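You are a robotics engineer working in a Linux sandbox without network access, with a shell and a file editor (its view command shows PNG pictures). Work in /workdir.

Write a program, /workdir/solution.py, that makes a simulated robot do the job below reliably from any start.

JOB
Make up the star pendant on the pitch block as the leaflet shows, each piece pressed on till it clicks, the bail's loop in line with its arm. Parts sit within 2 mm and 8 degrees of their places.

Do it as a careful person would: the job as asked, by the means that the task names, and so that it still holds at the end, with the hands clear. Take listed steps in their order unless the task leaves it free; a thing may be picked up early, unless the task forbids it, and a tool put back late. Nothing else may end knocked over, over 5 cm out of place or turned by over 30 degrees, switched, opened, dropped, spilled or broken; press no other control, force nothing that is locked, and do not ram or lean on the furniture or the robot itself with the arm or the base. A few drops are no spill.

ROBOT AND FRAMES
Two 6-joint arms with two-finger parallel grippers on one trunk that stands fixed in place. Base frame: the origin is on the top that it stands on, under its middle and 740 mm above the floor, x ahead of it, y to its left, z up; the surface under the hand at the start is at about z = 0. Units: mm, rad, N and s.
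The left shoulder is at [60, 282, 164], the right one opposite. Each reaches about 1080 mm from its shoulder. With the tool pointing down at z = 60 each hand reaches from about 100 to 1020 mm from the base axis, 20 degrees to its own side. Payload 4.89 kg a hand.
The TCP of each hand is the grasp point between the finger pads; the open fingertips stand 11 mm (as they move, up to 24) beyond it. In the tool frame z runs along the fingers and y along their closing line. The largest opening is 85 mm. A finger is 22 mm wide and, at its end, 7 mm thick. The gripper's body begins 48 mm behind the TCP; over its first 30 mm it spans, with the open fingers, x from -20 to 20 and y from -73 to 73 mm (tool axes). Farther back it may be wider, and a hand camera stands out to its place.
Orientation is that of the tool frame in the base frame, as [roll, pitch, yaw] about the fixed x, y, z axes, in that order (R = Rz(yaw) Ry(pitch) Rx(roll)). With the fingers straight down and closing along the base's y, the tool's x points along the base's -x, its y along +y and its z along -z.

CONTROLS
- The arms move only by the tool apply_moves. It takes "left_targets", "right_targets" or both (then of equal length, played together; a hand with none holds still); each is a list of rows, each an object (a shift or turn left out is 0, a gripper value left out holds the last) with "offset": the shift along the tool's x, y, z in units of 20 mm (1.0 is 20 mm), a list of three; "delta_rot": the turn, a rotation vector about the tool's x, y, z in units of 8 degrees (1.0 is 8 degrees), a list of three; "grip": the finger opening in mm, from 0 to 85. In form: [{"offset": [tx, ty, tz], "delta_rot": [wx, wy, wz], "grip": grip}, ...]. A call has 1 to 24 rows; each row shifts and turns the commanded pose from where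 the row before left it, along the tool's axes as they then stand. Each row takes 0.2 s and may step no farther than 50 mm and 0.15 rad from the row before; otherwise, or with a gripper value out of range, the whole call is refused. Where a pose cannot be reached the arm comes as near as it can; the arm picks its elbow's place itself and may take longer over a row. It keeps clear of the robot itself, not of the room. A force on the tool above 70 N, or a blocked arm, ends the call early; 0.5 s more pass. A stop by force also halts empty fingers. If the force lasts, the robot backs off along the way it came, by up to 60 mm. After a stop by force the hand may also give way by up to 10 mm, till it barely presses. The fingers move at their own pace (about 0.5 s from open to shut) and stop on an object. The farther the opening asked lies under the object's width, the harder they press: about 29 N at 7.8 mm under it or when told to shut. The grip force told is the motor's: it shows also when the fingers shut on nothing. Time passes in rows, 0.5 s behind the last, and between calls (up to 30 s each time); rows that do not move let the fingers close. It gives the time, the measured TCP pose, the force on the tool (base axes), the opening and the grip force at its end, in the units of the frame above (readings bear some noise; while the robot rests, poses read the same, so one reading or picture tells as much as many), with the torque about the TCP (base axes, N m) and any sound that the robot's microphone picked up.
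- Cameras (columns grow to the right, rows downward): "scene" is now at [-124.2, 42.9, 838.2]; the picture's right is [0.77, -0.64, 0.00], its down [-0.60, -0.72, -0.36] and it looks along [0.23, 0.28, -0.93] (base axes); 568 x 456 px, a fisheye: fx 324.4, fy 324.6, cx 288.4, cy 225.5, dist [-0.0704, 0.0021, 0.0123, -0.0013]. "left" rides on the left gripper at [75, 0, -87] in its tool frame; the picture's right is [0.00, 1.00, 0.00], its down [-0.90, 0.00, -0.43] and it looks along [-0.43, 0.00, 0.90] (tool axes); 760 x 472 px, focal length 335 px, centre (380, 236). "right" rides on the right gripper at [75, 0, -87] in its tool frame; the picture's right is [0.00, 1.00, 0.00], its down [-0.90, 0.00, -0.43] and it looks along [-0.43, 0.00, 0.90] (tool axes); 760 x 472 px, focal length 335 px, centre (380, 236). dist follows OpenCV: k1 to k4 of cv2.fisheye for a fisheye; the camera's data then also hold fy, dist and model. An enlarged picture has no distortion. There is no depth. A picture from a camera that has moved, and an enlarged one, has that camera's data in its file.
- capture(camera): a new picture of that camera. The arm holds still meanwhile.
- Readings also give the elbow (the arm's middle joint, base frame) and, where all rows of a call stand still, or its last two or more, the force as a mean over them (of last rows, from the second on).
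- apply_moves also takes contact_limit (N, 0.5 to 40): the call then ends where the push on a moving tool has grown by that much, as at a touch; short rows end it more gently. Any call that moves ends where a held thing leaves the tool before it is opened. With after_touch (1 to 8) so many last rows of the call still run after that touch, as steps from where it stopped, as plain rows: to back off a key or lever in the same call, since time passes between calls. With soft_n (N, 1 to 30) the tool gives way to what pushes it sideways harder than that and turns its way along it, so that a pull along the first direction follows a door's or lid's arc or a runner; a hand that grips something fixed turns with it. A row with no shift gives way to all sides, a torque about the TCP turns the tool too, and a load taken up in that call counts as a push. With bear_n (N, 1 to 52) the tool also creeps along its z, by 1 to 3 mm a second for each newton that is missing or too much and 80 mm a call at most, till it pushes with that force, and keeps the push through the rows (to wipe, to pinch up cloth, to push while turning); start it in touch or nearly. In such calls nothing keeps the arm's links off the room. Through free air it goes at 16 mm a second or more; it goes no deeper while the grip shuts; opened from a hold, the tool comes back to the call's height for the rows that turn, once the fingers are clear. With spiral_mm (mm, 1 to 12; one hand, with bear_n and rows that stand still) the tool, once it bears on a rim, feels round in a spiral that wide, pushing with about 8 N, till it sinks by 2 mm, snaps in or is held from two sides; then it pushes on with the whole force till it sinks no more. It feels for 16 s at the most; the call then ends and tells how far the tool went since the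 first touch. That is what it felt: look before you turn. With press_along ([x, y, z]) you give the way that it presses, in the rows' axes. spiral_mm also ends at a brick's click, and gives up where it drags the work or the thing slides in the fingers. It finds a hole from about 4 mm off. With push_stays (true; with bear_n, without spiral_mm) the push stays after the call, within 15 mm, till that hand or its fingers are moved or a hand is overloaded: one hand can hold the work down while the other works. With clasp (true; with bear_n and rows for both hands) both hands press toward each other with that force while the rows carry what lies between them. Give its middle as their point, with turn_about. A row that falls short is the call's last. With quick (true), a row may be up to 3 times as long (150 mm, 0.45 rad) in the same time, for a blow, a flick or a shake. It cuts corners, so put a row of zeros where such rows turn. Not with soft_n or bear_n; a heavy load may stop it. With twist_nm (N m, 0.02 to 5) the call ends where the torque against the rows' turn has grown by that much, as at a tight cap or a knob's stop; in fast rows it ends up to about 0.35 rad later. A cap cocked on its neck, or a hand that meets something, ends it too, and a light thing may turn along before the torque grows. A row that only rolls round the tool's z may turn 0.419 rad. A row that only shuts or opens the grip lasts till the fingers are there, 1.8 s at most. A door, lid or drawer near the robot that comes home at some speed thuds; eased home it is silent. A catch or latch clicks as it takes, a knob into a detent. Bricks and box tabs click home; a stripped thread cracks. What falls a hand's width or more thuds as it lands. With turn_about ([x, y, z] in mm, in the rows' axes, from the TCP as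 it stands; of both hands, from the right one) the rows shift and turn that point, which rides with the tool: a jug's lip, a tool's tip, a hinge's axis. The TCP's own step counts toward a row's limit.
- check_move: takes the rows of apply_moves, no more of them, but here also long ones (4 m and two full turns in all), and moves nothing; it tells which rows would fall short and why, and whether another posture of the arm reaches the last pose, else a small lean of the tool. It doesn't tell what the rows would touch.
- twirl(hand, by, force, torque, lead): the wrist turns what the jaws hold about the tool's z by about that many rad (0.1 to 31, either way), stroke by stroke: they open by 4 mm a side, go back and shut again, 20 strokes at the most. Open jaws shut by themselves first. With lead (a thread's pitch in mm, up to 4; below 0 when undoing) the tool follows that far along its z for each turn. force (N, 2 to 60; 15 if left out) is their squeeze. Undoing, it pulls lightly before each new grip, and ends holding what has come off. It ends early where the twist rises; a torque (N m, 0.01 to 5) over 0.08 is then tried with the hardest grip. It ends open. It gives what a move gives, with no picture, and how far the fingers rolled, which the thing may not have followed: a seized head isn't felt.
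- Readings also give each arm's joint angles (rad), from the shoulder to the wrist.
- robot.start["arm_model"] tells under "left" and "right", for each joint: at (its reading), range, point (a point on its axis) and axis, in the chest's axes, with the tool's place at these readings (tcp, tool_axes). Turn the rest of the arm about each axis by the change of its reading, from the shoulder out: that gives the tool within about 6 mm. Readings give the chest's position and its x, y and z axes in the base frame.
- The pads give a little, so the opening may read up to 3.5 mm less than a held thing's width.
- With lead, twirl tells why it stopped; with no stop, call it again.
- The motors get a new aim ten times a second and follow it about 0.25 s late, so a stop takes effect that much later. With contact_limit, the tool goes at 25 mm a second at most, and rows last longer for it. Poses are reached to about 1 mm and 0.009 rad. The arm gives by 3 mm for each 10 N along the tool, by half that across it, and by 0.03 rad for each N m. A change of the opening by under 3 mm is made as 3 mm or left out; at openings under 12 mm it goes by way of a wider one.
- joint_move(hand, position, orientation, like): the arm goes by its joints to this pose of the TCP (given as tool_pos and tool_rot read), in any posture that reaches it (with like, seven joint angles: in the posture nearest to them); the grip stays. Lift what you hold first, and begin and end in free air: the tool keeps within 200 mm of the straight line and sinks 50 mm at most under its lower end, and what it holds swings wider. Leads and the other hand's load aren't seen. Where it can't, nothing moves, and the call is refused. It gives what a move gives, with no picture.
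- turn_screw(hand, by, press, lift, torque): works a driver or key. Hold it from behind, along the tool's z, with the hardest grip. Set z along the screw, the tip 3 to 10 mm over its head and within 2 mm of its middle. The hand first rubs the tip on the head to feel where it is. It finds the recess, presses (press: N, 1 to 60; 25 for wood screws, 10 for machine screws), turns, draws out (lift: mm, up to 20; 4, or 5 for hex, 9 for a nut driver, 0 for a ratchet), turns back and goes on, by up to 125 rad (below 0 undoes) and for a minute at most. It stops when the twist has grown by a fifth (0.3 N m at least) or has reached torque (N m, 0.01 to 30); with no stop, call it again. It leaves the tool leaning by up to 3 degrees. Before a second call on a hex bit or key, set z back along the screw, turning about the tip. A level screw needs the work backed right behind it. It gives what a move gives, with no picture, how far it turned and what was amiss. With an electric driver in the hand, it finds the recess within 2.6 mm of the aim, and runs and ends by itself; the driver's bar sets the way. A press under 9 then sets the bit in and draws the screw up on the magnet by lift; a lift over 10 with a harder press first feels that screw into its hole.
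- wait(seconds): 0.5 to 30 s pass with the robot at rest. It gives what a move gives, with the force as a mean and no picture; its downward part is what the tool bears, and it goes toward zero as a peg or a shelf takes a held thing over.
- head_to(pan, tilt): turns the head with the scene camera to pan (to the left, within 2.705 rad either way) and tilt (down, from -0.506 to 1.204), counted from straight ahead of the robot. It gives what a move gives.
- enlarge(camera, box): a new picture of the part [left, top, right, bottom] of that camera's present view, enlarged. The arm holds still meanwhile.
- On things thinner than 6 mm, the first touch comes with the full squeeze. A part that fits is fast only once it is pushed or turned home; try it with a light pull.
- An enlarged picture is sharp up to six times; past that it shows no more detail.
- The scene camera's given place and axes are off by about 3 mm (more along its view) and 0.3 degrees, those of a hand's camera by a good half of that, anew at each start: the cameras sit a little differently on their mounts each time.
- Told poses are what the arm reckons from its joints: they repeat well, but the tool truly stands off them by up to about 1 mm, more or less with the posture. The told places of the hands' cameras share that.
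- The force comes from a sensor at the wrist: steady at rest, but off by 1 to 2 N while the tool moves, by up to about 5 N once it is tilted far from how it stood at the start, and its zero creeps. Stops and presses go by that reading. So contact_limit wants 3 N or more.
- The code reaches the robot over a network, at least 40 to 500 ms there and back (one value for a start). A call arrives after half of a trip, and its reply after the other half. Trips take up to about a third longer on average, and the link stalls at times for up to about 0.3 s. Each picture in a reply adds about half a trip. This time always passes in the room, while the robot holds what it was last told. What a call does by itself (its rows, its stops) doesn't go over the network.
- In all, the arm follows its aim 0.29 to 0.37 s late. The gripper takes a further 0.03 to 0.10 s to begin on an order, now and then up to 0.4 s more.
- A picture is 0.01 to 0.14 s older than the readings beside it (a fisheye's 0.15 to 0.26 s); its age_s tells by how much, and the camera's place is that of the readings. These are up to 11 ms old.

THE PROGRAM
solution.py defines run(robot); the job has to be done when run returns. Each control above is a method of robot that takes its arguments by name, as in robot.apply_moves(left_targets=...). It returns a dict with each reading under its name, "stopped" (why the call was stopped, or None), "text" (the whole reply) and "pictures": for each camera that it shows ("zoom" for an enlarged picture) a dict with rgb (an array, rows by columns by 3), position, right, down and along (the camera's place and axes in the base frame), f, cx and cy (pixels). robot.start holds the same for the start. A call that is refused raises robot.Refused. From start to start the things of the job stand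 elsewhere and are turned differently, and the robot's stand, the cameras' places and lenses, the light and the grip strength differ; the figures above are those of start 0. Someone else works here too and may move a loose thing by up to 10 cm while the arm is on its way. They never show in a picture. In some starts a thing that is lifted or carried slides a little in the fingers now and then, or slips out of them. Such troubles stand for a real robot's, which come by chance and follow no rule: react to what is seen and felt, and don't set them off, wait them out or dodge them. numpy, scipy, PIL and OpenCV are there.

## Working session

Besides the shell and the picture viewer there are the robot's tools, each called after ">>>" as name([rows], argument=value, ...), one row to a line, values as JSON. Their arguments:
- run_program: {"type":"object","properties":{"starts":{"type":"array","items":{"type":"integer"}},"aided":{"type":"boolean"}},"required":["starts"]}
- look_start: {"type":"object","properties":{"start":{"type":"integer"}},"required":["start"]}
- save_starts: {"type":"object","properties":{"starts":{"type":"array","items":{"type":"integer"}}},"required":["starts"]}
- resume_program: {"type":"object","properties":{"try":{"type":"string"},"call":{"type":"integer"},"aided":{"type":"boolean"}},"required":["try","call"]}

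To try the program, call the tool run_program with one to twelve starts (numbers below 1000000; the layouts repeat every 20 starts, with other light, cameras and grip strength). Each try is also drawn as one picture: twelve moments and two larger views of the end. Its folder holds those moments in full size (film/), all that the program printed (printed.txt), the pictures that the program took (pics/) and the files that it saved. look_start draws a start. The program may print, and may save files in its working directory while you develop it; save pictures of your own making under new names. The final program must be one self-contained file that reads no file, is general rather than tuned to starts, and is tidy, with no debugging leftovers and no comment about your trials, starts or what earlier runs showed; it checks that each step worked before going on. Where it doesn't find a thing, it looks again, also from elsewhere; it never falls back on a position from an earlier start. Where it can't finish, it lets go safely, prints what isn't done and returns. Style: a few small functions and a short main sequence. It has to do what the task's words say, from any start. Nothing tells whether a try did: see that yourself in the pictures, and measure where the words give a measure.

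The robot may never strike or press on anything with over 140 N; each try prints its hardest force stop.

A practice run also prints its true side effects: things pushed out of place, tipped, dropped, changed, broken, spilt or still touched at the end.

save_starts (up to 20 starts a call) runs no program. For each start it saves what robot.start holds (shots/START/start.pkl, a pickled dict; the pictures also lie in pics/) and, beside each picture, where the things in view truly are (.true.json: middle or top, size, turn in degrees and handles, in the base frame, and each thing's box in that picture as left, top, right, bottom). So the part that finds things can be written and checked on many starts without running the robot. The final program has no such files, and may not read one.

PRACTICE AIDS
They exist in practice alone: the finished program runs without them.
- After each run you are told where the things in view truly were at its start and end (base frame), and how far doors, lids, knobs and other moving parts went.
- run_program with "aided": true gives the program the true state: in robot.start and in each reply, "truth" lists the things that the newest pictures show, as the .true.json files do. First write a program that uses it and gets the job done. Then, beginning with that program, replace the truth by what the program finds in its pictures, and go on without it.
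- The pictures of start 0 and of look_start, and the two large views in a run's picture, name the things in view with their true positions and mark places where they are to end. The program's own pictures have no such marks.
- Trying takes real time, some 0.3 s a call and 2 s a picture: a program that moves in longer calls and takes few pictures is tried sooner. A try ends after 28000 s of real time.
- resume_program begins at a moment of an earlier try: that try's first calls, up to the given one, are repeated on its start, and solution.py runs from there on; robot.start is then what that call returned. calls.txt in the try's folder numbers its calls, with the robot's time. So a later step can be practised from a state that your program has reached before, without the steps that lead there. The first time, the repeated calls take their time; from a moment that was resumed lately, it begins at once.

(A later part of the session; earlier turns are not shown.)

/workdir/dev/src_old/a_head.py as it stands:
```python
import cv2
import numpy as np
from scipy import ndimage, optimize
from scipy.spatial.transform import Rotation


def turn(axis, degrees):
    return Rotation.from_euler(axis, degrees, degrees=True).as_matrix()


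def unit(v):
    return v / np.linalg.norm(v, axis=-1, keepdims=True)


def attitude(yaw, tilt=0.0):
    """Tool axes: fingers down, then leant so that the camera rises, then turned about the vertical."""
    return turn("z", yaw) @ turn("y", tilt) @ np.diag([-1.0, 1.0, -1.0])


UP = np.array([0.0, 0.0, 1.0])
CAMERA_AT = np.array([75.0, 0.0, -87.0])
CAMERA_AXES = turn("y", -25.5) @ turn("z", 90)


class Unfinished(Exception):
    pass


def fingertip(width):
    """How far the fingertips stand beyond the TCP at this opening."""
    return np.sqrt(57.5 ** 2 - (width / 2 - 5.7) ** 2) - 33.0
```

```bash
cd /workdir/dev; ls -la . src; cat build.sh; wc -l src/*.py; cat src/a_head.py src/b_hand.py
```

```text
.:
total 156
drwxr-xr-x 4 agent agent 4096 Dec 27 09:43 .
drwxr-xr-x 8 agent agent 4096 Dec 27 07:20 ..
-rw-r--r-- 1 agent agent 1504 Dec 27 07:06 an.py
-rw-r--r-- 1 agent agent 4074 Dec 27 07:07 ba.py
-rw-r--r-- 1 agent agent 1268 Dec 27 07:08 ba2.py
-rw-r--r-- 1 agent agent 2575 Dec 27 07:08 ba3.py
-rw-r--r-- 1 agent agent 2713 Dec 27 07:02 base.py
-rwxr-xr-x 1 agent agent  119 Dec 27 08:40 build.sh
-rw-r--r-- 1 agent agent 1587 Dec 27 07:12 dims.py
-rw-r--r-- 1 agent agent 1244 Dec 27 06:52 e1.py
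-rw-r--r-- 1 agent agent 1820 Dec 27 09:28 e10.py
-rw-r--r-- 1 agent agent 1624 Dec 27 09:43 e11.py
-rw-r--r-- 1 agent agent  655 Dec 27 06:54 e2.py
-rw-r--r-- 1 agent agent 1661 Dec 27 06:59 e3.py
-rw-r--r-- 1 agent agent 1722 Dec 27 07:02 e4.py
-rw-r--r-- 1 agent agent 2130 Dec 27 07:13 e5.py
-rw-r--r-- 1 agent agent 1793 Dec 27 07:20 e6.py
-rw-r--r-- 1 agent agent 1108 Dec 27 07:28 e7.py
-rw-r--r-- 1 agent agent 1744 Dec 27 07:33 e8.py
-rw-r--r-- 1 agent agent 1750 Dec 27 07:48 e9.py
-rwxr-xr-x 1 agent agent  406 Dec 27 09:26 lg.sh
-rwxr-xr-x 1 agent agent  189 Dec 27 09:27 lg2.sh
-rw-r--r-- 1 agent agent 2592 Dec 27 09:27 lib.py
-rw-r--r-- 1 agent agent 1188 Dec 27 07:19 show.py
drwxr-xr-x 2 agent agent 4096 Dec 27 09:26 src
drwxr-xr-x 2 agent agent 4096 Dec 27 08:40 src_old
-rw-r--r-- 1 agent agent  827 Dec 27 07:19 t1.py
-rw-r--r-- 1 agent agent  789 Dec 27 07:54 t10.py
-rw-r--r-- 1 agent agent  909 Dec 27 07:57 t11.py
-rw-r--r-- 1 agent agent 1757 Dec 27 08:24 t12.py
-rw-r--r-- 1 agent agent 1220 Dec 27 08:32 t13.py
-rw-r--r-- 1 agent agent  739 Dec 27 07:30 t2.py
-rw-r--r-- 1 agent agent 1199 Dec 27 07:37 t3.py
-rw-r--r-- 1 agent agent  591 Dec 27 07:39 t4.py
-rw-r--r-- 1 agent agent  538 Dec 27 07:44 t5.py
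-rw-r--r-- 1 agent agent 2191 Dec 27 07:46 t6.py
-rw-r--r-- 1 agent agent  526 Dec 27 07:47 t7.py
-rw-r--r-- 1 agent agent  455 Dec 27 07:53 t8.py
-rw-r--r-- 1 agent agent  786 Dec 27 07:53 t9.py

src:
total 80
drwxr-xr-x 2 agent agent 4096 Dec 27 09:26 .
drwxr-xr-x 4 agent agent 4096 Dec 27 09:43 ..
-rw-r--r-- 1 agent agent 2331 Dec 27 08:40 a_head.py
-rw-r--r-- 1 agent agent 6207 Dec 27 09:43 b_hand.py
-rw-r--r-- 1 agent agent 5735 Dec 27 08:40 c_outline.py
-rw-r--r-- 1 agent agent 6880 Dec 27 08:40 d_shapes.py
-rw-r--r-- 1 agent agent 4609 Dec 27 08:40 e_bench.py
-rw-r--r-- 1 agent agent 5656 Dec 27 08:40 f_looking.py
-rw-r--r-- 1 agent agent 3857 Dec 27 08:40 g_grasps.py
-rw-r--r-- 1 agent agent 7372 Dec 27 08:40 h_steps.py
-rw-r--r-- 1 agent agent 2886 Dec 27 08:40 i_star.py
-rw-r--r-- 1 agent agent  568 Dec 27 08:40 j_main.py
-rw-r--r-- 1 agent agent 4983 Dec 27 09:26 zdev.py
#!/bin/bash
cd /workdir/dev; cat src/[a-y]_*.py src/zdev.py "$@" > ../solution.py; python -m py_compile ../solution.py
   71 src/a_head.py
  124 src/b_hand.py
  122 src/c_outline.py
  131 src/d_shapes.py
   88 src/e_bench.py
  114 src/f_looking.py
   80 src/g_grasps.py
  175 src/h_steps.py
   71 src/i_star.py
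   16 src/j_main.py
   88 src/zdev.py
 1080 total
"""Make up the star pendant on the pitch block.

Lengths are in mm and angles in degrees. A pose is (x, y, z, yaw) in the base frame. The star's own
frame has its origin in the bezel and its y toward the bail. A piece's origin is the middle of its base.
"""
import re
from collections import namedtuple

import cv2
import numpy as np
from scipy import ndimage, optimize
from scipy.spatial.transform import Rotation

LEAFLET_STEPS = [("amethyst", 0, 0), ("garnet", 0, 25), ("garnet", 0, -25), ("turquoise", 25, 0), ("turquoise", -25, 0),
                 ("moonstone", 0, -41), ("ball", 0, 41), ("ball", 41, 0), ("ball", -41, 0), ("ball", 0, -56),
                 ("bail", 0, 55.5)]
FELT_Z, STAR_ON_TRAY_Z, PITCH_Z, STAR_Z = 6.0, 14.3, 23.7, 24.2
UP = np.array([0.0, 0.0, 1.0])
CAMERA_AT = np.array([75.0, 0.0, -87.0])

Spot = namedtuple("Spot", "colour point strength")
Piece = namedtuple("Piece", "kind base heading tip")
Grasp = namedtuple("Grasp", "point yaw tilt at width")


class Setback(Exception):
    """A step went wrong; the message says how."""


def turn(axis, degrees):
    return Rotation.from_euler(axis, degrees, degrees=True).as_matrix()


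def unit(v):
    return v / np.linalg.norm(v, axis=-1, keepdims=True)


def wrap(angle):
    return (angle + 180) % 360 - 180


def apart(a, b):
    """The level distance between points."""
    return np.linalg.norm(np.asarray(a)[..., :2] - np.asarray(b)[..., :2], axis=-1)


def placed(pose, points):
    """Points of a thing with this pose, in the base frame."""
    return np.asarray(points, float) @ turn("z", pose[3]).T + pose[:3]


def lean(heading, tip):
    """Axes of a piece that is tipped by `tip` toward `heading`."""
    return turn("z", heading) @ turn("y", tip)


def attitude(yaw, tilt=0.0):
    """Tool axes: fingers down, then leant so that the camera rises, then turned about the vertical."""
    return lean(yaw, tilt) * [-1, 1, -1]


def pad_point(x, depth, width, y=0.0):
    """The tool point that lies `depth` behind the fingertips at this opening."""
    return np.array([x, y, np.sqrt(57.5 ** 2 - (width / 2 - 5.7) ** 2) - 33.0 - depth])


def sight_point(distance, aside):
    """The tool point at this distance from the camera, `aside` degrees from the tool's z toward the fingers."""
    return CAMERA_AT + turn("y", -aside) @ UP * distance


# Hands and their cameras

class View:
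    """A picture of a hand camera, with the camera's corrected pose."""

    def __init__(self, picture, mount):
        self.rgb = picture["rgb"].astype(np.float32)
        self.f, self.centre = picture["f"], np.array([picture["cx"], picture["cy"]]) - 0.5
        axes = np.column_stack([picture["right"], picture["down"], picture["along"]])
        self.told_axes, self.told_origin = Rotation.from_matrix(axes).as_matrix(), np.array(picture["position"], float)
        self.correct(mount)

    def correct(self, mount):
        self.origin = self.told_origin + self.told_axes @ mount[:3]
        self.axes = self.told_axes @ Rotation.from_rotvec(mount[3:], degrees=True).as_matrix()

    def project(self, points):
        q = (points - self.origin) @ self.axes
        return self.centre + self.f * q[..., :2] / q[..., 2:]

    def lift(self, pixels, z):
        """The points at height z that these pixels show."""
        rays = (pixels - self.centre) / self.f @ self.axes[:, :2].T + self.axes[:, 2]
        return self.origin + rays * ((z - self.origin[2]) / rays[..., 2])[..., None]

    def sample(self, image, points):
        pixels = self.project(points).astype(np.float32)
        return cv2.remap(image, pixels, None, cv2.INTER_LINEAR, borderValue=(np.nan,) * 3)

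    def plan(self, z, reach, step):
        """A level grid round the picture's middle (x grows with the column, y with the row) and its colours."""
        steps = np.arange(-reach, reach, step)
        grid = self.lift(np.array([380, 236]), z) + np.dstack([*np.meshgrid(steps, steps), np.zeros((len(steps),) * 2)])
        return grid, self.sample(self.rgb, grid)


class Hand:
    """One arm. Moves name a point `at` of the tool and the place where it is to go."""

    def __init__(self, robot, side):
        self.robot, self.side = robot, side
        self.foot = np.array(robot.start["arm_model"][side]["point"][0][:2])
        self.mount, self.clicked, self.yaw, self.aim = np.zeros(6), False, 0.0, (0.0, 0.0)
        self.read(robot.start)

    def read(self, reply):
        self.pos = np.array(reply[self.side + "_tool_pos"], float)
        self.rot = Rotation.from_euler("xyz", reply[self.side + "_tool_rot"]).as_matrix()
        self.yaw += wrap(np.degrees(np.arctan2(-self.rot[0, 1], self.rot[1, 1])) - self.yaw)
        self.tilt = np.degrees(np.arctan2(self.rot[2, 0], -self.rot[2, 2]))
        self.width = reply[self.side + "_width"]
        self.clicked |= bool(re.search("heard:.*(snap|click)", reply["text"]))

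    def where(self, at):
        return self.pos + self.rot @ at

    def bearing(self, point):
        """The yaw that is the middle of the wrist's range at this point."""
        x, y = point[:2] - self.foot
        return np.degrees(np.arctan2(y, x) + np.sign(self.foot[1]) * np.arcsin(133 / max(np.hypot(x, y), 133)))

    def wound(self, yaw, point):
        """The same yaw, counted within the wrist's range."""
        return self.bearing(point) + wrap(yaw - self.bearing(point))

    def path(self, point, yaw, tilt, at, step=40.0, turn_step=7.0):
        """Poses of the TCP, as (position, axes), on the straight way to a pose."""
        slant = Rotation.from_matrix(attitude(self.yaw, self.tilt).T @ self.rot).as_rotvec()
        start, end = np.r_[self.where(at), self.yaw, self.tilt, slant], np.r_[point, yaw, tilt, 0, 0, 0]
        way, swing = np.linalg.norm((end - start)[:3]), np.linalg.norm((end - start)[3:5]) + np.degrees(np.linalg.norm(slant))
        count = int(max((way + np.radians(swing) * np.linalg.norm(at)) / step, swing / turn_step)) + 1
        stations = np.linspace(start, end, count + 1)[1:]
        axes = [attitude(*station[3:5]) @ Rotation.from_rotvec(station[5:]).as_matrix() for station in stations]
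        return [(station[:3] - rot @ at, rot) for station, rot in zip(stations, axes)]

    def rows(self, poses):
        return [{"offset": list(rot.T @ (new_pos - pos) / 20),
                 "delta_rot": list(Rotation.from_matrix(rot.T @ new_rot).as_rotvec(degrees=True) / 8)}
                for (pos, rot), (new_pos, new_rot) in zip([(self.pos, self.rot)] + poses, poses)]

    def reaches(self, point, yaw, tilt, at):
        rows = self.rows(self.path(point, yaw, tilt, at, 150, 40))
        return "fall short" not in self.robot.check_move(**{self.side + "_targets": rows})["text"]

    def play(self, rows, **options):
        """Run rows; returns why they were stopped, if they were."""
        for first in range(0, len(rows), 24):
            reply = self.robot.apply_moves(**{self.side + "_targets": rows[first:first + 24]}, **options)
            self.read(reply)
            if reply["stopped"]:
                return reply["stopped"]

    def move(self, point, yaw=None, tilt=None, at=(0, 0, 0), step=40.0, **options):
        """A yaw or tilt that is left out stays as it was last asked."""
        self.aim = self.aim[0] if yaw is None else yaw, self.aim[1] if tilt is None else tilt
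        return self.play(self.rows(self.path(point, *self.aim, at, step)) + [{}], **options)

    def lower(self, point, at, step=2.0, yaw=None):
        """Go down gently till something is touched; returns how far above the point that was."""
        self.move(point, yaw, at=at, step=step, contact_limit=3.5)
        return self.where(at)[2] - point[2]

    def rise(self, by):
        self.move(self.pos + UP * by, self.yaw, self.tilt, step=12)

    def grip(self, width):
        self.play([{"grip": float(width)}, {}])

    def holds(self):
        return self.width > 1.5

    def look(self, point, zoom):
        """An enlarged picture centred on `point`, as far as the camera's field allows."""
        q = (turn("y", -25.5) @ turn("z", 90)).T @ (self.rot.T @ (point - self.pos) - CAMERA_AT)
        size = np.array([760, 472])
        half = size / 2 / zoom
        centre = np.clip(size / 2 + 335 * q[:2] / q[2], half, size - half)
        box = [int(round(v)) for v in (*(centre - half), *(centre + half))]
        return View(self.robot.enlarge(camera=self.side, box=box)["pictures"]["zoom"], self.mount)

    def look_down(self, zoom):
        return self.look(self.where(CAMERA_AT) - UP * 100, zoom)
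```

```bash
cd /workdir/dev; cat src/c_outline.py src/d_shapes.py
```

```text
# Flat things: the recess, the star, the tray's felt and the leaflet's foot

def star_outline(inset, starts, ends):
    """Points and outward normals along the sides of the four arms."""
    points, normals = [], []
    for angle, waist, start, end in zip((0, 90, 180, 270), (46, 46, 61.5, 46), starts, ends):
        along = np.arange(start, end, 1.0)
        half = 4.65 + 11.8 * (np.maximum(waist - along, 0) / (waist - 16.45)) ** 2.2
        for side in (1, -1):
            normal = unit(np.column_stack([side + 0 * half, -np.gradient(half), 0 * half]))
            point = np.column_stack([side * half, along, 0 * half]) - inset * normal
            points.append(point @ turn("z", angle).T)
            normals.append(normal @ turn("z", angle).T)
    return np.vstack(points), np.vstack(normals)


def rectangle(half_x, half_y):
    """Points and outward normals round a rectangle."""
    points, normals = [], []
    for angle, (reach, half) in zip((0, 90, 180, 270), [(half_x, half_y), (half_y, half_x)] * 2):
        along = np.arange(-half, half, 1.5)
        points.append(np.column_stack([reach + 0 * along, along, 0 * along]) @ turn("z", angle).T)
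        normals.append(np.tile(turn("z", angle)[:, 0], (len(along), 1)))
    return np.vstack(points), np.vstack(normals)


RECESS = star_outline(0.0, [17.5] * 4, (70, 60, 72, 60))
RECESS_ENDS = star_outline(0.0, (66, 52, 67, 52), (73, 62, 74, 62))
STAR = star_outline(0.45, [17.5] * 4, (59, 45, 61, 45))
PITCH = tuple(map(np.vstack, zip(RECESS, rectangle(63, 74))))
FELT = rectangle(85.7, 65.7)
LEAFLET_FOOT = tuple(part[:280] for part in rectangle(0, 210))


def brightness(rgb):
    return np.sqrt(rgb[..., 1] + rgb[..., 2])


def darkness(rgb):
    return -np.sqrt(rgb[..., 0])


def edge_field(image):
    """Each pixel's edge direction as a doubled angle, and its squared strength."""
    down, right = np.nan_to_num(np.gradient(image.reshape(*image.shape[:2], -1), axis=(0, 1)))
    return np.dstack([(right ** 2 - down ** 2).sum(-1), (2 * right * down).sum(-1)]), (right ** 2 + down ** 2).sum(-1)


def search_outline(view, outline, z, yaws, faint=0.06, avoid=None):
    """The pose in which an outline best meets the edges anywhere in a picture, and how well."""
    grid, rgb = view.plan(z, 450, 1.8)
    field, strength = edge_field(cv2.GaussianBlur(np.log(rgb + 20), (0, 0), 0.8))
    field = (field / (strength + faint ** 2)[..., None]).astype(np.float32)
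    if avoid is not None:
        field[apart(grid, avoid) < 85] = 0
    half = int(np.linalg.norm(outline[0], axis=1).max() / 1.8) + 1
    best = None, -1
    for yaw in yaws:
        points, normals = (part @ turn("z", yaw).T for part in outline)
        columns, rows = np.rint(points[:, :2].T / 1.8 + half).astype(int)
        angle = 2 * np.arctan2(normals[:, 1], normals[:, 0])
        pattern = np.zeros((2 * half + 1, 2 * half + 1, 2), np.float32)
        np.add.at(pattern, (rows, columns), np.column_stack([np.cos(angle), np.sin(angle)]) / len(angle))
        _, score, _, (column, row) = cv2.minMaxLoc(cv2.matchTemplate(field, pattern, cv2.TM_CCORR))
        if score > best[1]:
            best = np.r_[grid[row + half, column + half], yaw], score
    return best


def outline_in(view, outline, pose, depth):
    """The outline as the view sees it: the far walls of a recess show their foot."""
    points, normals = placed(pose, outline[0]), outline[1] @ turn("z", pose[3]).T
    points[((view.origin - points) * normals).sum(1) < 0, 2] -= depth
    return points, normals


def edges_in(view, image, points, normals, reach):
    """For each point, the pixel of the steepest fall along its normal, and whether there is one."""
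    steps = np.arange(-reach - 0.3, reach + 0.31, 0.04)
    tracks = points[:, None] + normals[:, None] * steps[:, None]
    fall = -ndimage.gaussian_filter1d(view.sample(image, tracks), 3, axis=1, order=1, mode="nearest")
    seen = np.isfinite(fall).all(1)
    fall = np.nan_to_num(fall)
    seen &= fall.max(1) > 0.25 * np.percentile(fall.max(1), 80)
    return view.project(tracks[np.arange(len(points)), fall.argmax(1)]), seen


def fit_outline(views, outline, pose, channel=brightness, depth=0.0, hand=None, reaches=(4.0, 1.5, 0.6)):
    """Fit an outline's pose at its known height and, if a hand is given, the mount of that hand's camera.

    Returns the pose and the share of the outline that was found in its place."""
    images = [channel(view.rgb) for view in views]
    guess = np.r_[pose, hand.mount] if hand else np.array(pose, float)
    prior = np.array([0.01, 0.01, 0.01, 0.01, 0.05, 0.05, 0.05, 0.5, 0.5, 0.5])[:len(guess)]

    def pose_of(x):
        return np.r_[x[:2], pose[2], x[3]]

    def misses(x):
        found = []
        for view, (pixels, seen) in zip(views, edges):
            if hand:
                view.correct(x[4:])
            points, normals = outline_in(view, outline, pose_of(x), depth)
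            found.append(((view.lift(pixels, points[:, 2]) - points) * normals).sum(1)[seen])
        return np.concatenate(found)

    x = guess
    for reach in reaches:
        edges = [edges_in(view, image, *outline_in(view, outline, pose_of(x), depth), reach) for view, image in zip(views, images)]
        x = optimize.least_squares(lambda x: np.r_[misses(x), prior * (x - guess)], x, loss="cauchy", f_scale=reach / 4).x
    share = (abs(misses(x)) < 0.35).sum() / len(views) / len(outline[0])
    if hand:
        hand.mount = x[4:]
    return pose_of(x), share


def fit_either_way(views, outline, pose, depth=0.0):
    """Fit an outline that looks much the same when turned half round."""
    return max((fit_outline(views, outline, pose + [0, 0, 0, flip], depth=depth) for flip in (0, 180)), key=lambda fit: fit[1])


# The small pieces

def lathe(profile, metal):
    """Surface points of a turned part: rows of place, normal and whether it is polished metal."""
    rows = []
    for a, b in zip(np.array(profile, float)[:-1], np.array(profile, float)[1:]):
        outward, upward = unit(b - a)[::-1] * [1, -1]
        for r, z in np.linspace(a, b, int(np.linalg.norm(b - a) / 0.12) + 1, endpoint=False):
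            angles = np.linspace(0, 2 * np.pi, int(r * 50) + 1, endpoint=False)
            x, y = np.cos(angles), np.sin(angles)
            rows.append(np.column_stack([r * x, r * y, z + 0 * x, outward * x, outward * y, upward + 0 * x, metal + 0 * x]))
    return np.vstack(rows).astype(np.float32)


def arc(radius, height, z, start=0, end=90, middle=0):
    angles = np.radians(np.linspace(start, end, 25))
    return list(zip(middle + radius * np.cos(angles), z + height * np.sin(angles)))


def cup(radius, height, top=0):
    return lathe(BORE + [(radius - 0.5, 0), (radius, 0.5), (radius, height - 0.4), (radius - 0.4, height), (top, height)], 1)


BORE = [(0, 4), (1.15, 4), (1.15, 1), (2.15, 0)]
LOOP = lathe(arc(1.35, 1.35, 0, -180, 180, 4.7), 1)[:, [2, 1, 0, 5, 4, 3, 6]] + np.float32([0, 0, 12.6, 0, 0, 0, 0])
SETTING = np.vstack([cup(6, 7.5, 5.2), lathe(arc(5.2, 4.7, 7.5), 0)])
SHAPES = {
    "amethyst": lathe([(0, 0), (9.5, 0), (10.3, 0.8)] + arc(10.3, 6.15, 10.2), 0),
    "garnet": SETTING,
    "turquoise": SETTING,
    "moonstone": np.vstack([cup(4.92, 7.85, 4.3), lathe(arc(4.3, 4.25, 7.85), 0)]),
    "ball": lathe(BORE + arc(4.92, 4.92, 4, -54.4), 1),
    "bail": np.vstack([cup(4.12, 7.7), LOOP]),
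}
RESTS = {"amethyst": (0, 90, 180), "ball": (0,), "bail": (0, 101)}
SILVER = ("moonstone", "ball", "bail")


def cloud(piece):
    """A thinned set of the piece's surface points."""
    return SHAPES[piece.kind][::61, :3] @ lean(piece.heading, piece.tip).T + piece.base


def spots_in(view):
    """Places that may be pieces: patches of a stone's colour, and small bright ones."""
    grid, rgb = view.plan(9.0, 240, 0.5)
    inside = ndimage.minimum_filter(np.isfinite(rgb[..., 0]), 9)
    rgb = np.nan_to_num(rgb) / np.median(rgb[inside], 0).mean()
    red, green, blue = cv2.GaussianBlur(rgb, (0, 0), 1.0).transpose(2, 0, 1)
    excess = {"garnet": red - 2.2 * np.maximum(green, blue), "turquoise": np.minimum(green, blue) - 1.5 * red,
              "amethyst": np.minimum(red, blue) - 1.4 * green}
    maps = {colour: np.clip(20 * more / (red + green + blue + 0.3), 0, 1) for colour, more in excess.items()}
    white, lines = (rgb * np.float32([1, 1, 1.1])).min(-1), 0
    for angle in range(0, 180, 15):
        end = np.rint(25 * turn("z", angle)[:2, 0]).astype(int)
        line = cv2.line(np.zeros((51, 51), np.uint8), tuple(25 - end), tuple(25 + end), 1)
        lines = np.maximum(lines, cv2.morphologyEx(white, cv2.MORPH_OPEN, line))
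    maps["silver"] = np.clip(white - lines - 0.1, 0, 0.6)
    spots = []
    for colour, image in maps.items():
        image = cv2.GaussianBlur(image * inside, (0, 0), 10 if colour == "amethyst" else 6)
        peaks = (image == ndimage.maximum_filter(image, 17)) & (image > (0.03 if colour == "silver" else 0.1))
        spots += [Spot(colour, point, strength) for point, strength in zip(grid[peaks], image[peaks])]
    return spots


def sharp_edges(image, blur, faint):
    """Directions of the sharp edges, as doubled angles; faint ones count nearly as much as strong ones."""
    field, strength = edge_field(cv2.GaussianBlur(image, (0, 0), blur) - cv2.GaussianBlur(image, (0, 0), 2.5 * blur))
    return field / (ndimage.maximum_filter(strength, 7) + faint ** 2)[..., None]


def sketch(view, piece):
    """The edges that a piece would show in the halved picture, and the corner of that patch."""
    shape, axes, eye = SHAPES[piece.kind], lean(piece.heading, piece.tip), unit(view.origin - piece.base)
    facing = shape[:, 3:6] @ (axes.T @ eye)
    front = facing > -0.1
    points, shade = shape[front, :3] @ axes.T + piece.base, 2 - shape[front, 6] + 0.7 * facing[front]
    pixels = np.rint((view.project(points) - 0.5) / 2).astype(int)
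    corner = pixels.min(0) - 4
    image = np.zeros(pixels.max(0)[::-1] - corner[::-1] + 5, np.float32)
    order = np.argsort(points @ eye)
    image[tuple((pixels[order] - corner).T[::-1])] = shade[order]
    return sharp_edges(image, 0.7, 0.06), corner


def match(views, guesses, side, up, step):
    """The guess that best meets the pictures' edges when shifted within `side` and `up`: its score and the piece."""
    across, upward = np.arange(-side, side + 1e-6, step), np.arange(-up, up + 1e-6, step)
    shifts = np.stack(np.meshgrid(across, across, upward), -1).reshape(len(across), -1, 3)
    fields = [cv2.resize(sharp_edges(np.log(view.rgb + 15), 1.1, 0.008), (380, 236), interpolation=cv2.INTER_AREA) for view in views]
    moves = [(view.project(guesses[0].base + shifts) - view.project(guesses[0].base)) / 2 for view in views]
    best = -np.inf, None
    for guess in guesses:
        total = 0
        for view, field, move in zip(views, fields, moves):
            pattern, corner = sketch(view, guess)
            scores = cv2.matchTemplate(field, pattern, cv2.TM_CCORR) - 0.12 * np.linalg.norm(pattern, axis=-1).sum()
            total += cv2.remap(scores, (move + corner).astype(np.float32), None, cv2.INTER_CUBIC, borderValue=-999) / len(views)
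        if total.max() > best[0]:
            best = total.max(), guess._replace(base=guess.base + shifts.reshape(-1, 3)[total.argmax()])
    return best


def resting(kind, heading, tip, point):
    """A piece that lies on the floor at this point."""
    points = SHAPES[kind][:, :3] @ lean(heading, tip).T
    return Piece(kind, point - [*(points.min(0) + points.max(0))[:2] / 2, points[:, 2].min()], heading, tip)


def fit_piece(views, kind, point):
    """How a piece of this kind would lie near this point of the floor: its score and the piece."""
    guesses = [resting(kind, heading, tip, point) for tip in RESTS.get(kind, (0, 90))
               for heading in (range(0, 360, 15) if 0 < tip < 180 else range(0, 180, 15) if kind == "bail" else [0])]
    _, rough = match(views, guesses, 7, 1.25, 0.25)
    point = point + rough.base - resting(kind, rough.heading, rough.tip, point).base
    swings = np.arange(-9, 10, 1.5) if 0 < rough.tip < 180 or kind == "bail" else [0]
    return match(views, [resting(kind, rough.heading + swing, rough.tip, point) for swing in swings], 0.8, 0.6, 0.05)


def ball_attitude(views, ball):
    return ball


def identify(views, colour, point):
    """The piece that the close-ups show at this point of the floor, if any."""
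    score, piece = max((fit_piece(views, kind, point) for kind in (SILVER if colour == "silver" else [colour])), key=lambda fit: fit[0])
    if score > 3:
        return ball_attitude(views, piece) if piece.kind == "ball" else piece
```

```bash
cd /workdir/dev; cat src/e_bench.py src/f_looking.py src/g_grasps.py
```

```text
# The bench: what stands where, and how the hands get about on it

def gripper_gap(obstacles, point, yaw, tilt, at, width, opening=None):
    """How far the hand stays from the obstacles when its point `at` is at `point` (below 0: it hits)."""
    opening = width + 4 if opening is None else opening
    tip, half = pad_point(0, 0, opening)[2], opening / 2
    boxes = np.array([[-11, 11, width / 2, half + 7.5, tip - 19, tip], [-12, 12, -99, half + 13, -27, tip - 19],
                      [-20, 20, -99, max(62, half + 35), -80, -20], [-50, 50, -99, 50, -300, -80],
                      [40, 100, -99, 45, -115, -70]])
    inside = (obstacles - point) @ attitude(yaw, tilt) + at
    inside[:, 1] = abs(inside[:, 1])
    return np.maximum(boxes[:, ::2] - inside[:, None], inside[:, None] - boxes[:, 1::2]).max(-1).min()


def rim(pose, half_x, half_y, z):
    return placed([*pose[:2], z, pose[3]], rectangle(half_x, half_y)[0])


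def ring(centre, radius, height):
    return centre + UP * height + radius * turn("z", np.arange(0, 360, 10))[:, :, 0]


class Bench:
    """Where things stand, as last seen."""

    def __init__(self, robot):
        self.left, self.right = Hand(robot, "left"), Hand(robot, "right")
        self.block = self.star = self.tray = self.leaflet = None
        self.spots, self.examined, self.fitted = [], [], []

    def floor(self, point):
        """The point of the block, the tray's felt or the table below this one."""
        for pose, half in ((self.block, (67, 78)), (self.tray, (89, 69))):
            if (abs((point - pose[:3]) @ turn("z", pose[3]))[:2] < half).all():
                return np.r_[point[:2], pose[2]]
        return np.r_[point[:2], 0.0]

    def seat(self, x, y):
        """Where the base of a piece comes to sit at this place of the star."""
        return placed(self.star, [x, y, 0])

    def leaflet_faces(self):
        along, up = (part.ravel() for part in np.meshgrid(np.arange(-216, 217, 12), np.arange(0, 266, 12)))
        return placed(self.leaflet, np.vstack([np.column_stack([96 + side * 96 * (1 - up / 265), along, up]) for side in (-1, 1)]))

    def known(self, point):
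        """What close-ups have shown near this point: a list of pieces, with None for nothing."""
        return [piece for there, piece in self.examined
                if (apart(cloud(piece), point).min() < 2.5 if piece else apart(there, point) < 4)]

    def obstacles(self, own):
        """Points of all that stands round the points `own`, without the piece that is there."""
        pins = [(x, y, 4) for x in (-63, -21, 21, 63) for y in (-42, 0, 42)]
        parts = [self.leaflet_faces(), placed(self.tray, pins), rim(self.block, 67, 78, 24), ring(self.seat(0, 0), 12.5, 6)]
        parts += [rim(self.tray, 89 + more, 69 + more, 13) for more in (0, 3, 6)]
        parts += [ring(self.seat(x, y), 1, 4) for _, x, y in LEAFLET_STEPS[1:]]
        parts += [cloud(Piece(kind, self.seat(x, y), self.star[3], 0)) for kind, x, y in self.fitted]
        for spot in self.spots:
            if apart(own, spot.point).min() > 2.5:
                known = self.known(spot.point)
                if known and known[-1]:
                    parts.append(cloud(known[-1]))
                elif not known and spot.strength > 0.06:
                    size = (11, 17) if spot.colour == "amethyst" else (6.5, 12)
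                    parts += [ring(self.floor(spot.point), size[0] * share, size[1]) for share in (0.5, 1)]
        points = np.vstack(parts)
        return points[apart(points, own[0]) < 330]

    def travel(self, hand, point, yaw, tilt=0.0, at=(0, 0, 0)):
        """Move through the air; where the hand would sweep the leaflet, it turns nearer to the robot."""
        faces, at = self.leaflet_faces(), np.asarray(at, float)
        if min(gripper_gap(faces, *station, at, 0, hand.width) for station in hand.path(point, yaw, tilt, at)) < 4:
            back = turn("z", self.leaflet[3]) @ [-100, 0, 20]
            hand.move(hand.pos + back)
            hand.move(point + back, yaw, tilt, at)
        if hand.move(point, yaw, tilt, at) or np.linalg.norm(hand.where(at) - point) > 5:
            raise Setback(f"the {hand.side} hand did not get where it was sent")

    def view(self, hand, point, distance, aside, zoom, yaw=0.0, tilt=0.0):
        self.travel(hand, point, yaw, tilt, sight_point(distance, aside))
        return hand.look(point, zoom)

    def park(self, hand):
        if hand.pos[2] < 120:
            hand.rise(120 - hand.pos[2])
        self.travel(hand, np.array([330.0, 330, 420] if hand is self.left else [330.0, -300, 300]), 0)


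# Looking for things

def survey(bench):
    """Find the block, the star, the tray and the leaflet from high above."""
    hand = bench.right
    for each in (bench.left, hand):
        each.move([*each.pos[:2], 390])
    bench.left.move([400, 330, 420], 0)
    for stand in ([275, 100, 360], [300, 0, 420], [300, 180, 420]):
        hand.move(stand, 0)
        view = hand.look_down(1)
        bench.block, block = search_outline(view, PITCH, PITCH_Z, range(-180, 180, 3))
        bench.star, star = search_outline(view, STAR, STAR_ON_TRAY_Z, range(-180, 180, 3), avoid=bench.block)
        bench.tray, tray = search_outline(view, FELT, FELT_Z, range(-180, 0, 2))
        bench.leaflet, leaflet = search_outline(view, LEAFLET_FOOT, 0, range(-40, 41), 0.2)
        if min(block, star, tray) > 0.55 and leaflet > 0.3:
            return
    raise Setback("the block, the star, the tray and the leaflet were not all found")


def search_block(bench, hand):
    """Look from high above for the block, which is no longer where it was."""
    for shift in (0, 60):
        view = bench.view(hand, bench.block[:3] + [shift, 0, 0], 360, 3, 1, 0, 3)
        pose, score = search_outline(view, PITCH, PITCH_Z, bench.block[3] + np.arange(-60, 61, 2))
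        if score > 0.45:
            bench.block = pose
            return
    raise Setback("the block was not found again")


def calibrate(bench, hand):
    """Measure how the camera sits on the hand from views of the empty recess all round."""
    for _ in range(4):
        point = bench.block[:3]
        block, share = fit_either_way([bench.view(hand, point, 230, 15, 1.8, 0, 15)], RECESS, bench.block, 1.5)
        if share > 0.5:
            stands = [(175, 22, -150), (170, 5, -75), (175, 22, 0), (230, 10, 0), (175, 22, 75), (170, 5, 150)]
            views = [bench.view(hand, point, distance, aside, distance / 130, hand.bearing(point) + swing)
                     for distance, aside, swing in stands]
            hand.mount = np.zeros(6)
            bench.block, share = fit_outline(views, RECESS, block, depth=1.5, hand=hand)
            if min(fit_outline([view], RECESS, bench.block, depth=1.5, reaches=[0.6])[1] for view in views) > 0.3:
                return
        search_block(bench, hand)
    raise Setback("the recess could not be measured")


def scan(bench, shift):
    """Note the spots in a view from above the tray, or from beside it."""
    view = bench.view(bench.right, bench.tray[:3] + [*shift, 0], 400, 14, 2.15, 0, 14)
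    if not any(shift):
        tray, share = fit_outline([view], FELT, bench.tray, darkness)
        if share < 0.4:
            rough, _ = search_outline(bench.right.look_down(1), FELT, FELT_Z, bench.tray[3] + np.arange(-60, 61, 2))
            tray, share = fit_outline([view], FELT, rough, darkness)
        bench.tray = tray if share > 0.25 else bench.tray
    spots = [spot._replace(point=view.lift(view.project(spot.point), bench.floor(spot.point)[2] + 6)) for spot in spots_in(view)]
    taken = [bench.seat(x, y) for _, x, y in bench.fitted]
    taken += [spot.point for spot in spots if spot.colour != "silver" and spot.strength > 0.3]
    bench.spots = []
    for spot in spots:
        behind, along, _ = (spot.point - bench.leaflet[:3]) @ turn("z", bench.leaflet[3])
        near = taken if spot.colour == "silver" else taken[:len(bench.fitted)]
        if (behind < -1 or abs(along) > 225) and all(apart(spot.point, other) > 9 for other in near):
            bench.spots.append(spot)


def viewpoints(bench, point, at, count):
    """Yaws, well apart, from which the camera can come close and see the point unhidden."""
    obstacles, middle = bench.obstacles(point[None]), bench.right.bearing(point)
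    worth = {}
    for yaw in middle + np.arange(-165, 166, 15):
        ray = attitude(yaw) @ unit(CAMERA_AT - at)
        along = (obstacles - point) @ ray
        hidden = np.linalg.norm(obstacles - point - along[:, None] * ray, axis=1)[along > 0].min(initial=8)
        if gripper_gap(obstacles, point, yaw, 0, at, 0, 30) > 6:
            worth[yaw] = hidden - abs(yaw - bench.right.yaw) / 200
    chosen = []
    for yaw in sorted(worth, key=worth.get, reverse=True):
        if all(abs(wrap(yaw - other)) >= 100 for other in chosen):
            chosen.append(yaw)
    return chosen[:count]


def examine(bench, spot):
    """Take close-ups of a spot, one from straight above, and tell what lies there."""
    floor = bench.floor(spot.point)
    point = floor + UP * 6
    views = [bench.view(bench.right, point, distance, aside, 6, yaw) for distance, aside, count in ((160, 0, 1), (180, 27, 2))
             for yaw in viewpoints(bench, point, sight_point(distance, aside), count)]
    piece = identify(views, spot.colour, floor) if views else None
    bench.examined.append((point, piece))
    return piece


def find(bench, kind):
    """A loose piece of this kind, measured just now."""
    colour = "silver" if kind in SILVER else kind
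    bench.right.grip(30)
    for _ in range(2):
        for shift in ((0, 0), (0, -220), (0, 220), (-130, -60), (100, -120)):
            scan(bench, shift)
            spots = [spot for spot in bench.spots if spot.colour == colour]
            for spot in sorted(spots, key=lambda spot: -spot.strength / (4 if bench.floor(spot.point)[2] > FELT_Z else 1))[:10]:
                known = bench.known(spot.point)
                if not known or known[-1] and known[-1].kind == kind:
                    piece = examine(bench, spot)
                    if piece and piece.kind == kind:
                        return piece
        bench.examined = []
    raise Setback(f"no loose {kind} was found")


# Choosing a grasp

WIDTHS = {"amethyst": 20.6, "garnet": 12.0, "turquoise": 12.0, "moonstone": 9.85, "ball": 9.85, "bail": 8.2}
TIP_HEIGHTS = {"amethyst": [7.7], "ball": [1.6], "bail": [9.7]}
LOOP_THICKNESS, STEEPEST_TILT = 4.0, 68.0


def all_round(bench):
    """Yaws in small steps, among them those along the tray's walls."""
    return bench.tray[3] + np.arange(0, 360, 7.5)


def setting_grasps(bench, piece):
    """Grasps, with their costs, in which a standing piece can go on the star; `at` is the piece's base."""
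    bail = piece.kind == "bail"
    width = LOOP_THICKNESS if bail else WIDTHS[piece.kind]
    return [(Grasp(piece.base, yaw, 0, pad_point(x, -height, width), width), abs(x - 2) / 10 + height / 5)
            for yaw in ((piece.heading + 90, piece.heading - 90) if bail else all_round(bench))
            for x in (0, 2, 4, 6, 7, 8) for height in TIP_HEIGHTS.get(piece.kind, (2, 4.8))]


def righting_grasps(bench, piece):
    """Grasps in which tilting the hand turns a fallen piece toward upright."""
    width, yaws = WIDTHS[piece.kind], all_round(bench) if piece.tip == 180 else [piece.heading + 180]
    if piece.kind == "bail":
        level, x, depth, tilt = 3.5, 8.5, 3.0, -11
    elif piece.kind == "ball":
        level, x, depth, tilt = 4.0, -8.8, 3.0, 0
    elif piece.tip == 180:
        level, x, depth, tilt = 6.3, -3.3, 3.0, -22
    else:
        level, x, depth, tilt = 4.0, -9.7, min(width / 2 - 1.6, 5), 0
    point = piece.base + level * lean(piece.heading, piece.tip)[:, 2]
    return [(Grasp(point, yaw, tilt, pad_point(x, depth, width), width), 0) for yaw in yaws]


def carrying_grasps(bench, piece):
    """Any grasps that are good enough to carry a piece to a roomier place."""
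    points, options = cloud(piece), []
    body = piece.base + 4 * lean(piece.heading, piece.tip)[:, 2]
    floor, top = points[:, 2].min(), points[:, 2].max()
    for yaw in all_round(bench):
        seen = (points - body) @ attitude(yaw)
        for x in (-8, -6, -3, 0, 3, 6, 8):
            across = seen[abs(seen[:, 0] + x) < 11, 1]
            point, width = body + attitude(yaw)[:, 1] * (across.max() + across.min()) / 2, np.ptp(across)
            for height in (1.0, 4.8, 7.6)[:1 + 2 * (top - floor > 11.5 and piece.kind != "bail")]:
                at = pad_point(x, point[2] - floor - height, width)
                options.append((Grasp(point, yaw, 0, at, width), width / 5 + abs(x) / 20 + height / 5))
    return options


def choose(bench, piece, options, daring):
    """The best of these grasps that the wrist can reach and that has room, if any."""
    hand, obstacles = bench.right, bench.obstacles(cloud(piece))
    obstacles = obstacles[apart(obstacles, piece.base) < np.where(obstacles[:, 2] < 45, 40, 130)]
    obstacles = np.vstack([obstacles, piece.base + [0, 0, -999]])
    best = None, -np.inf
    for grasp, cost in options:
        grasp = grasp._replace(yaw=hand.wound(grasp.yaw, grasp.point))
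        swing, gap = abs(grasp.yaw - hand.bearing(grasp.point)), gripper_gap(obstacles, *grasp)
        worth = min(gap, 3) - cost - swing / 500 + daring * np.random.rand()
        if swing < 168 and gap > 0.8 and worth > best[1]:
            best = grasp, worth
    return best[0]


def free_place(bench, hand, tilt):
    """A point of the bare table with room round it for the hand and for later grasps."""
    home = np.array([290, -310, 0] if hand is bench.right else [180, 0, 0])
    points = [home + [x, y, 0.0] for x in range(-60, 61, 20) for y in range(-80, 81, 20)]
    obstacles = bench.obstacles(home[None] + [0, 0, 999])

    def worth(point):
        room = min(apart(obstacles, point).min(), gripper_gap(obstacles, point, -25, tilt, pad_point(-11, 0, 20), 0, 35) + 30)
        return min(room, 50) - apart(point, home) / 10 - 99 * bench.floor(point)[2]

    return max(points, key=worth)
```

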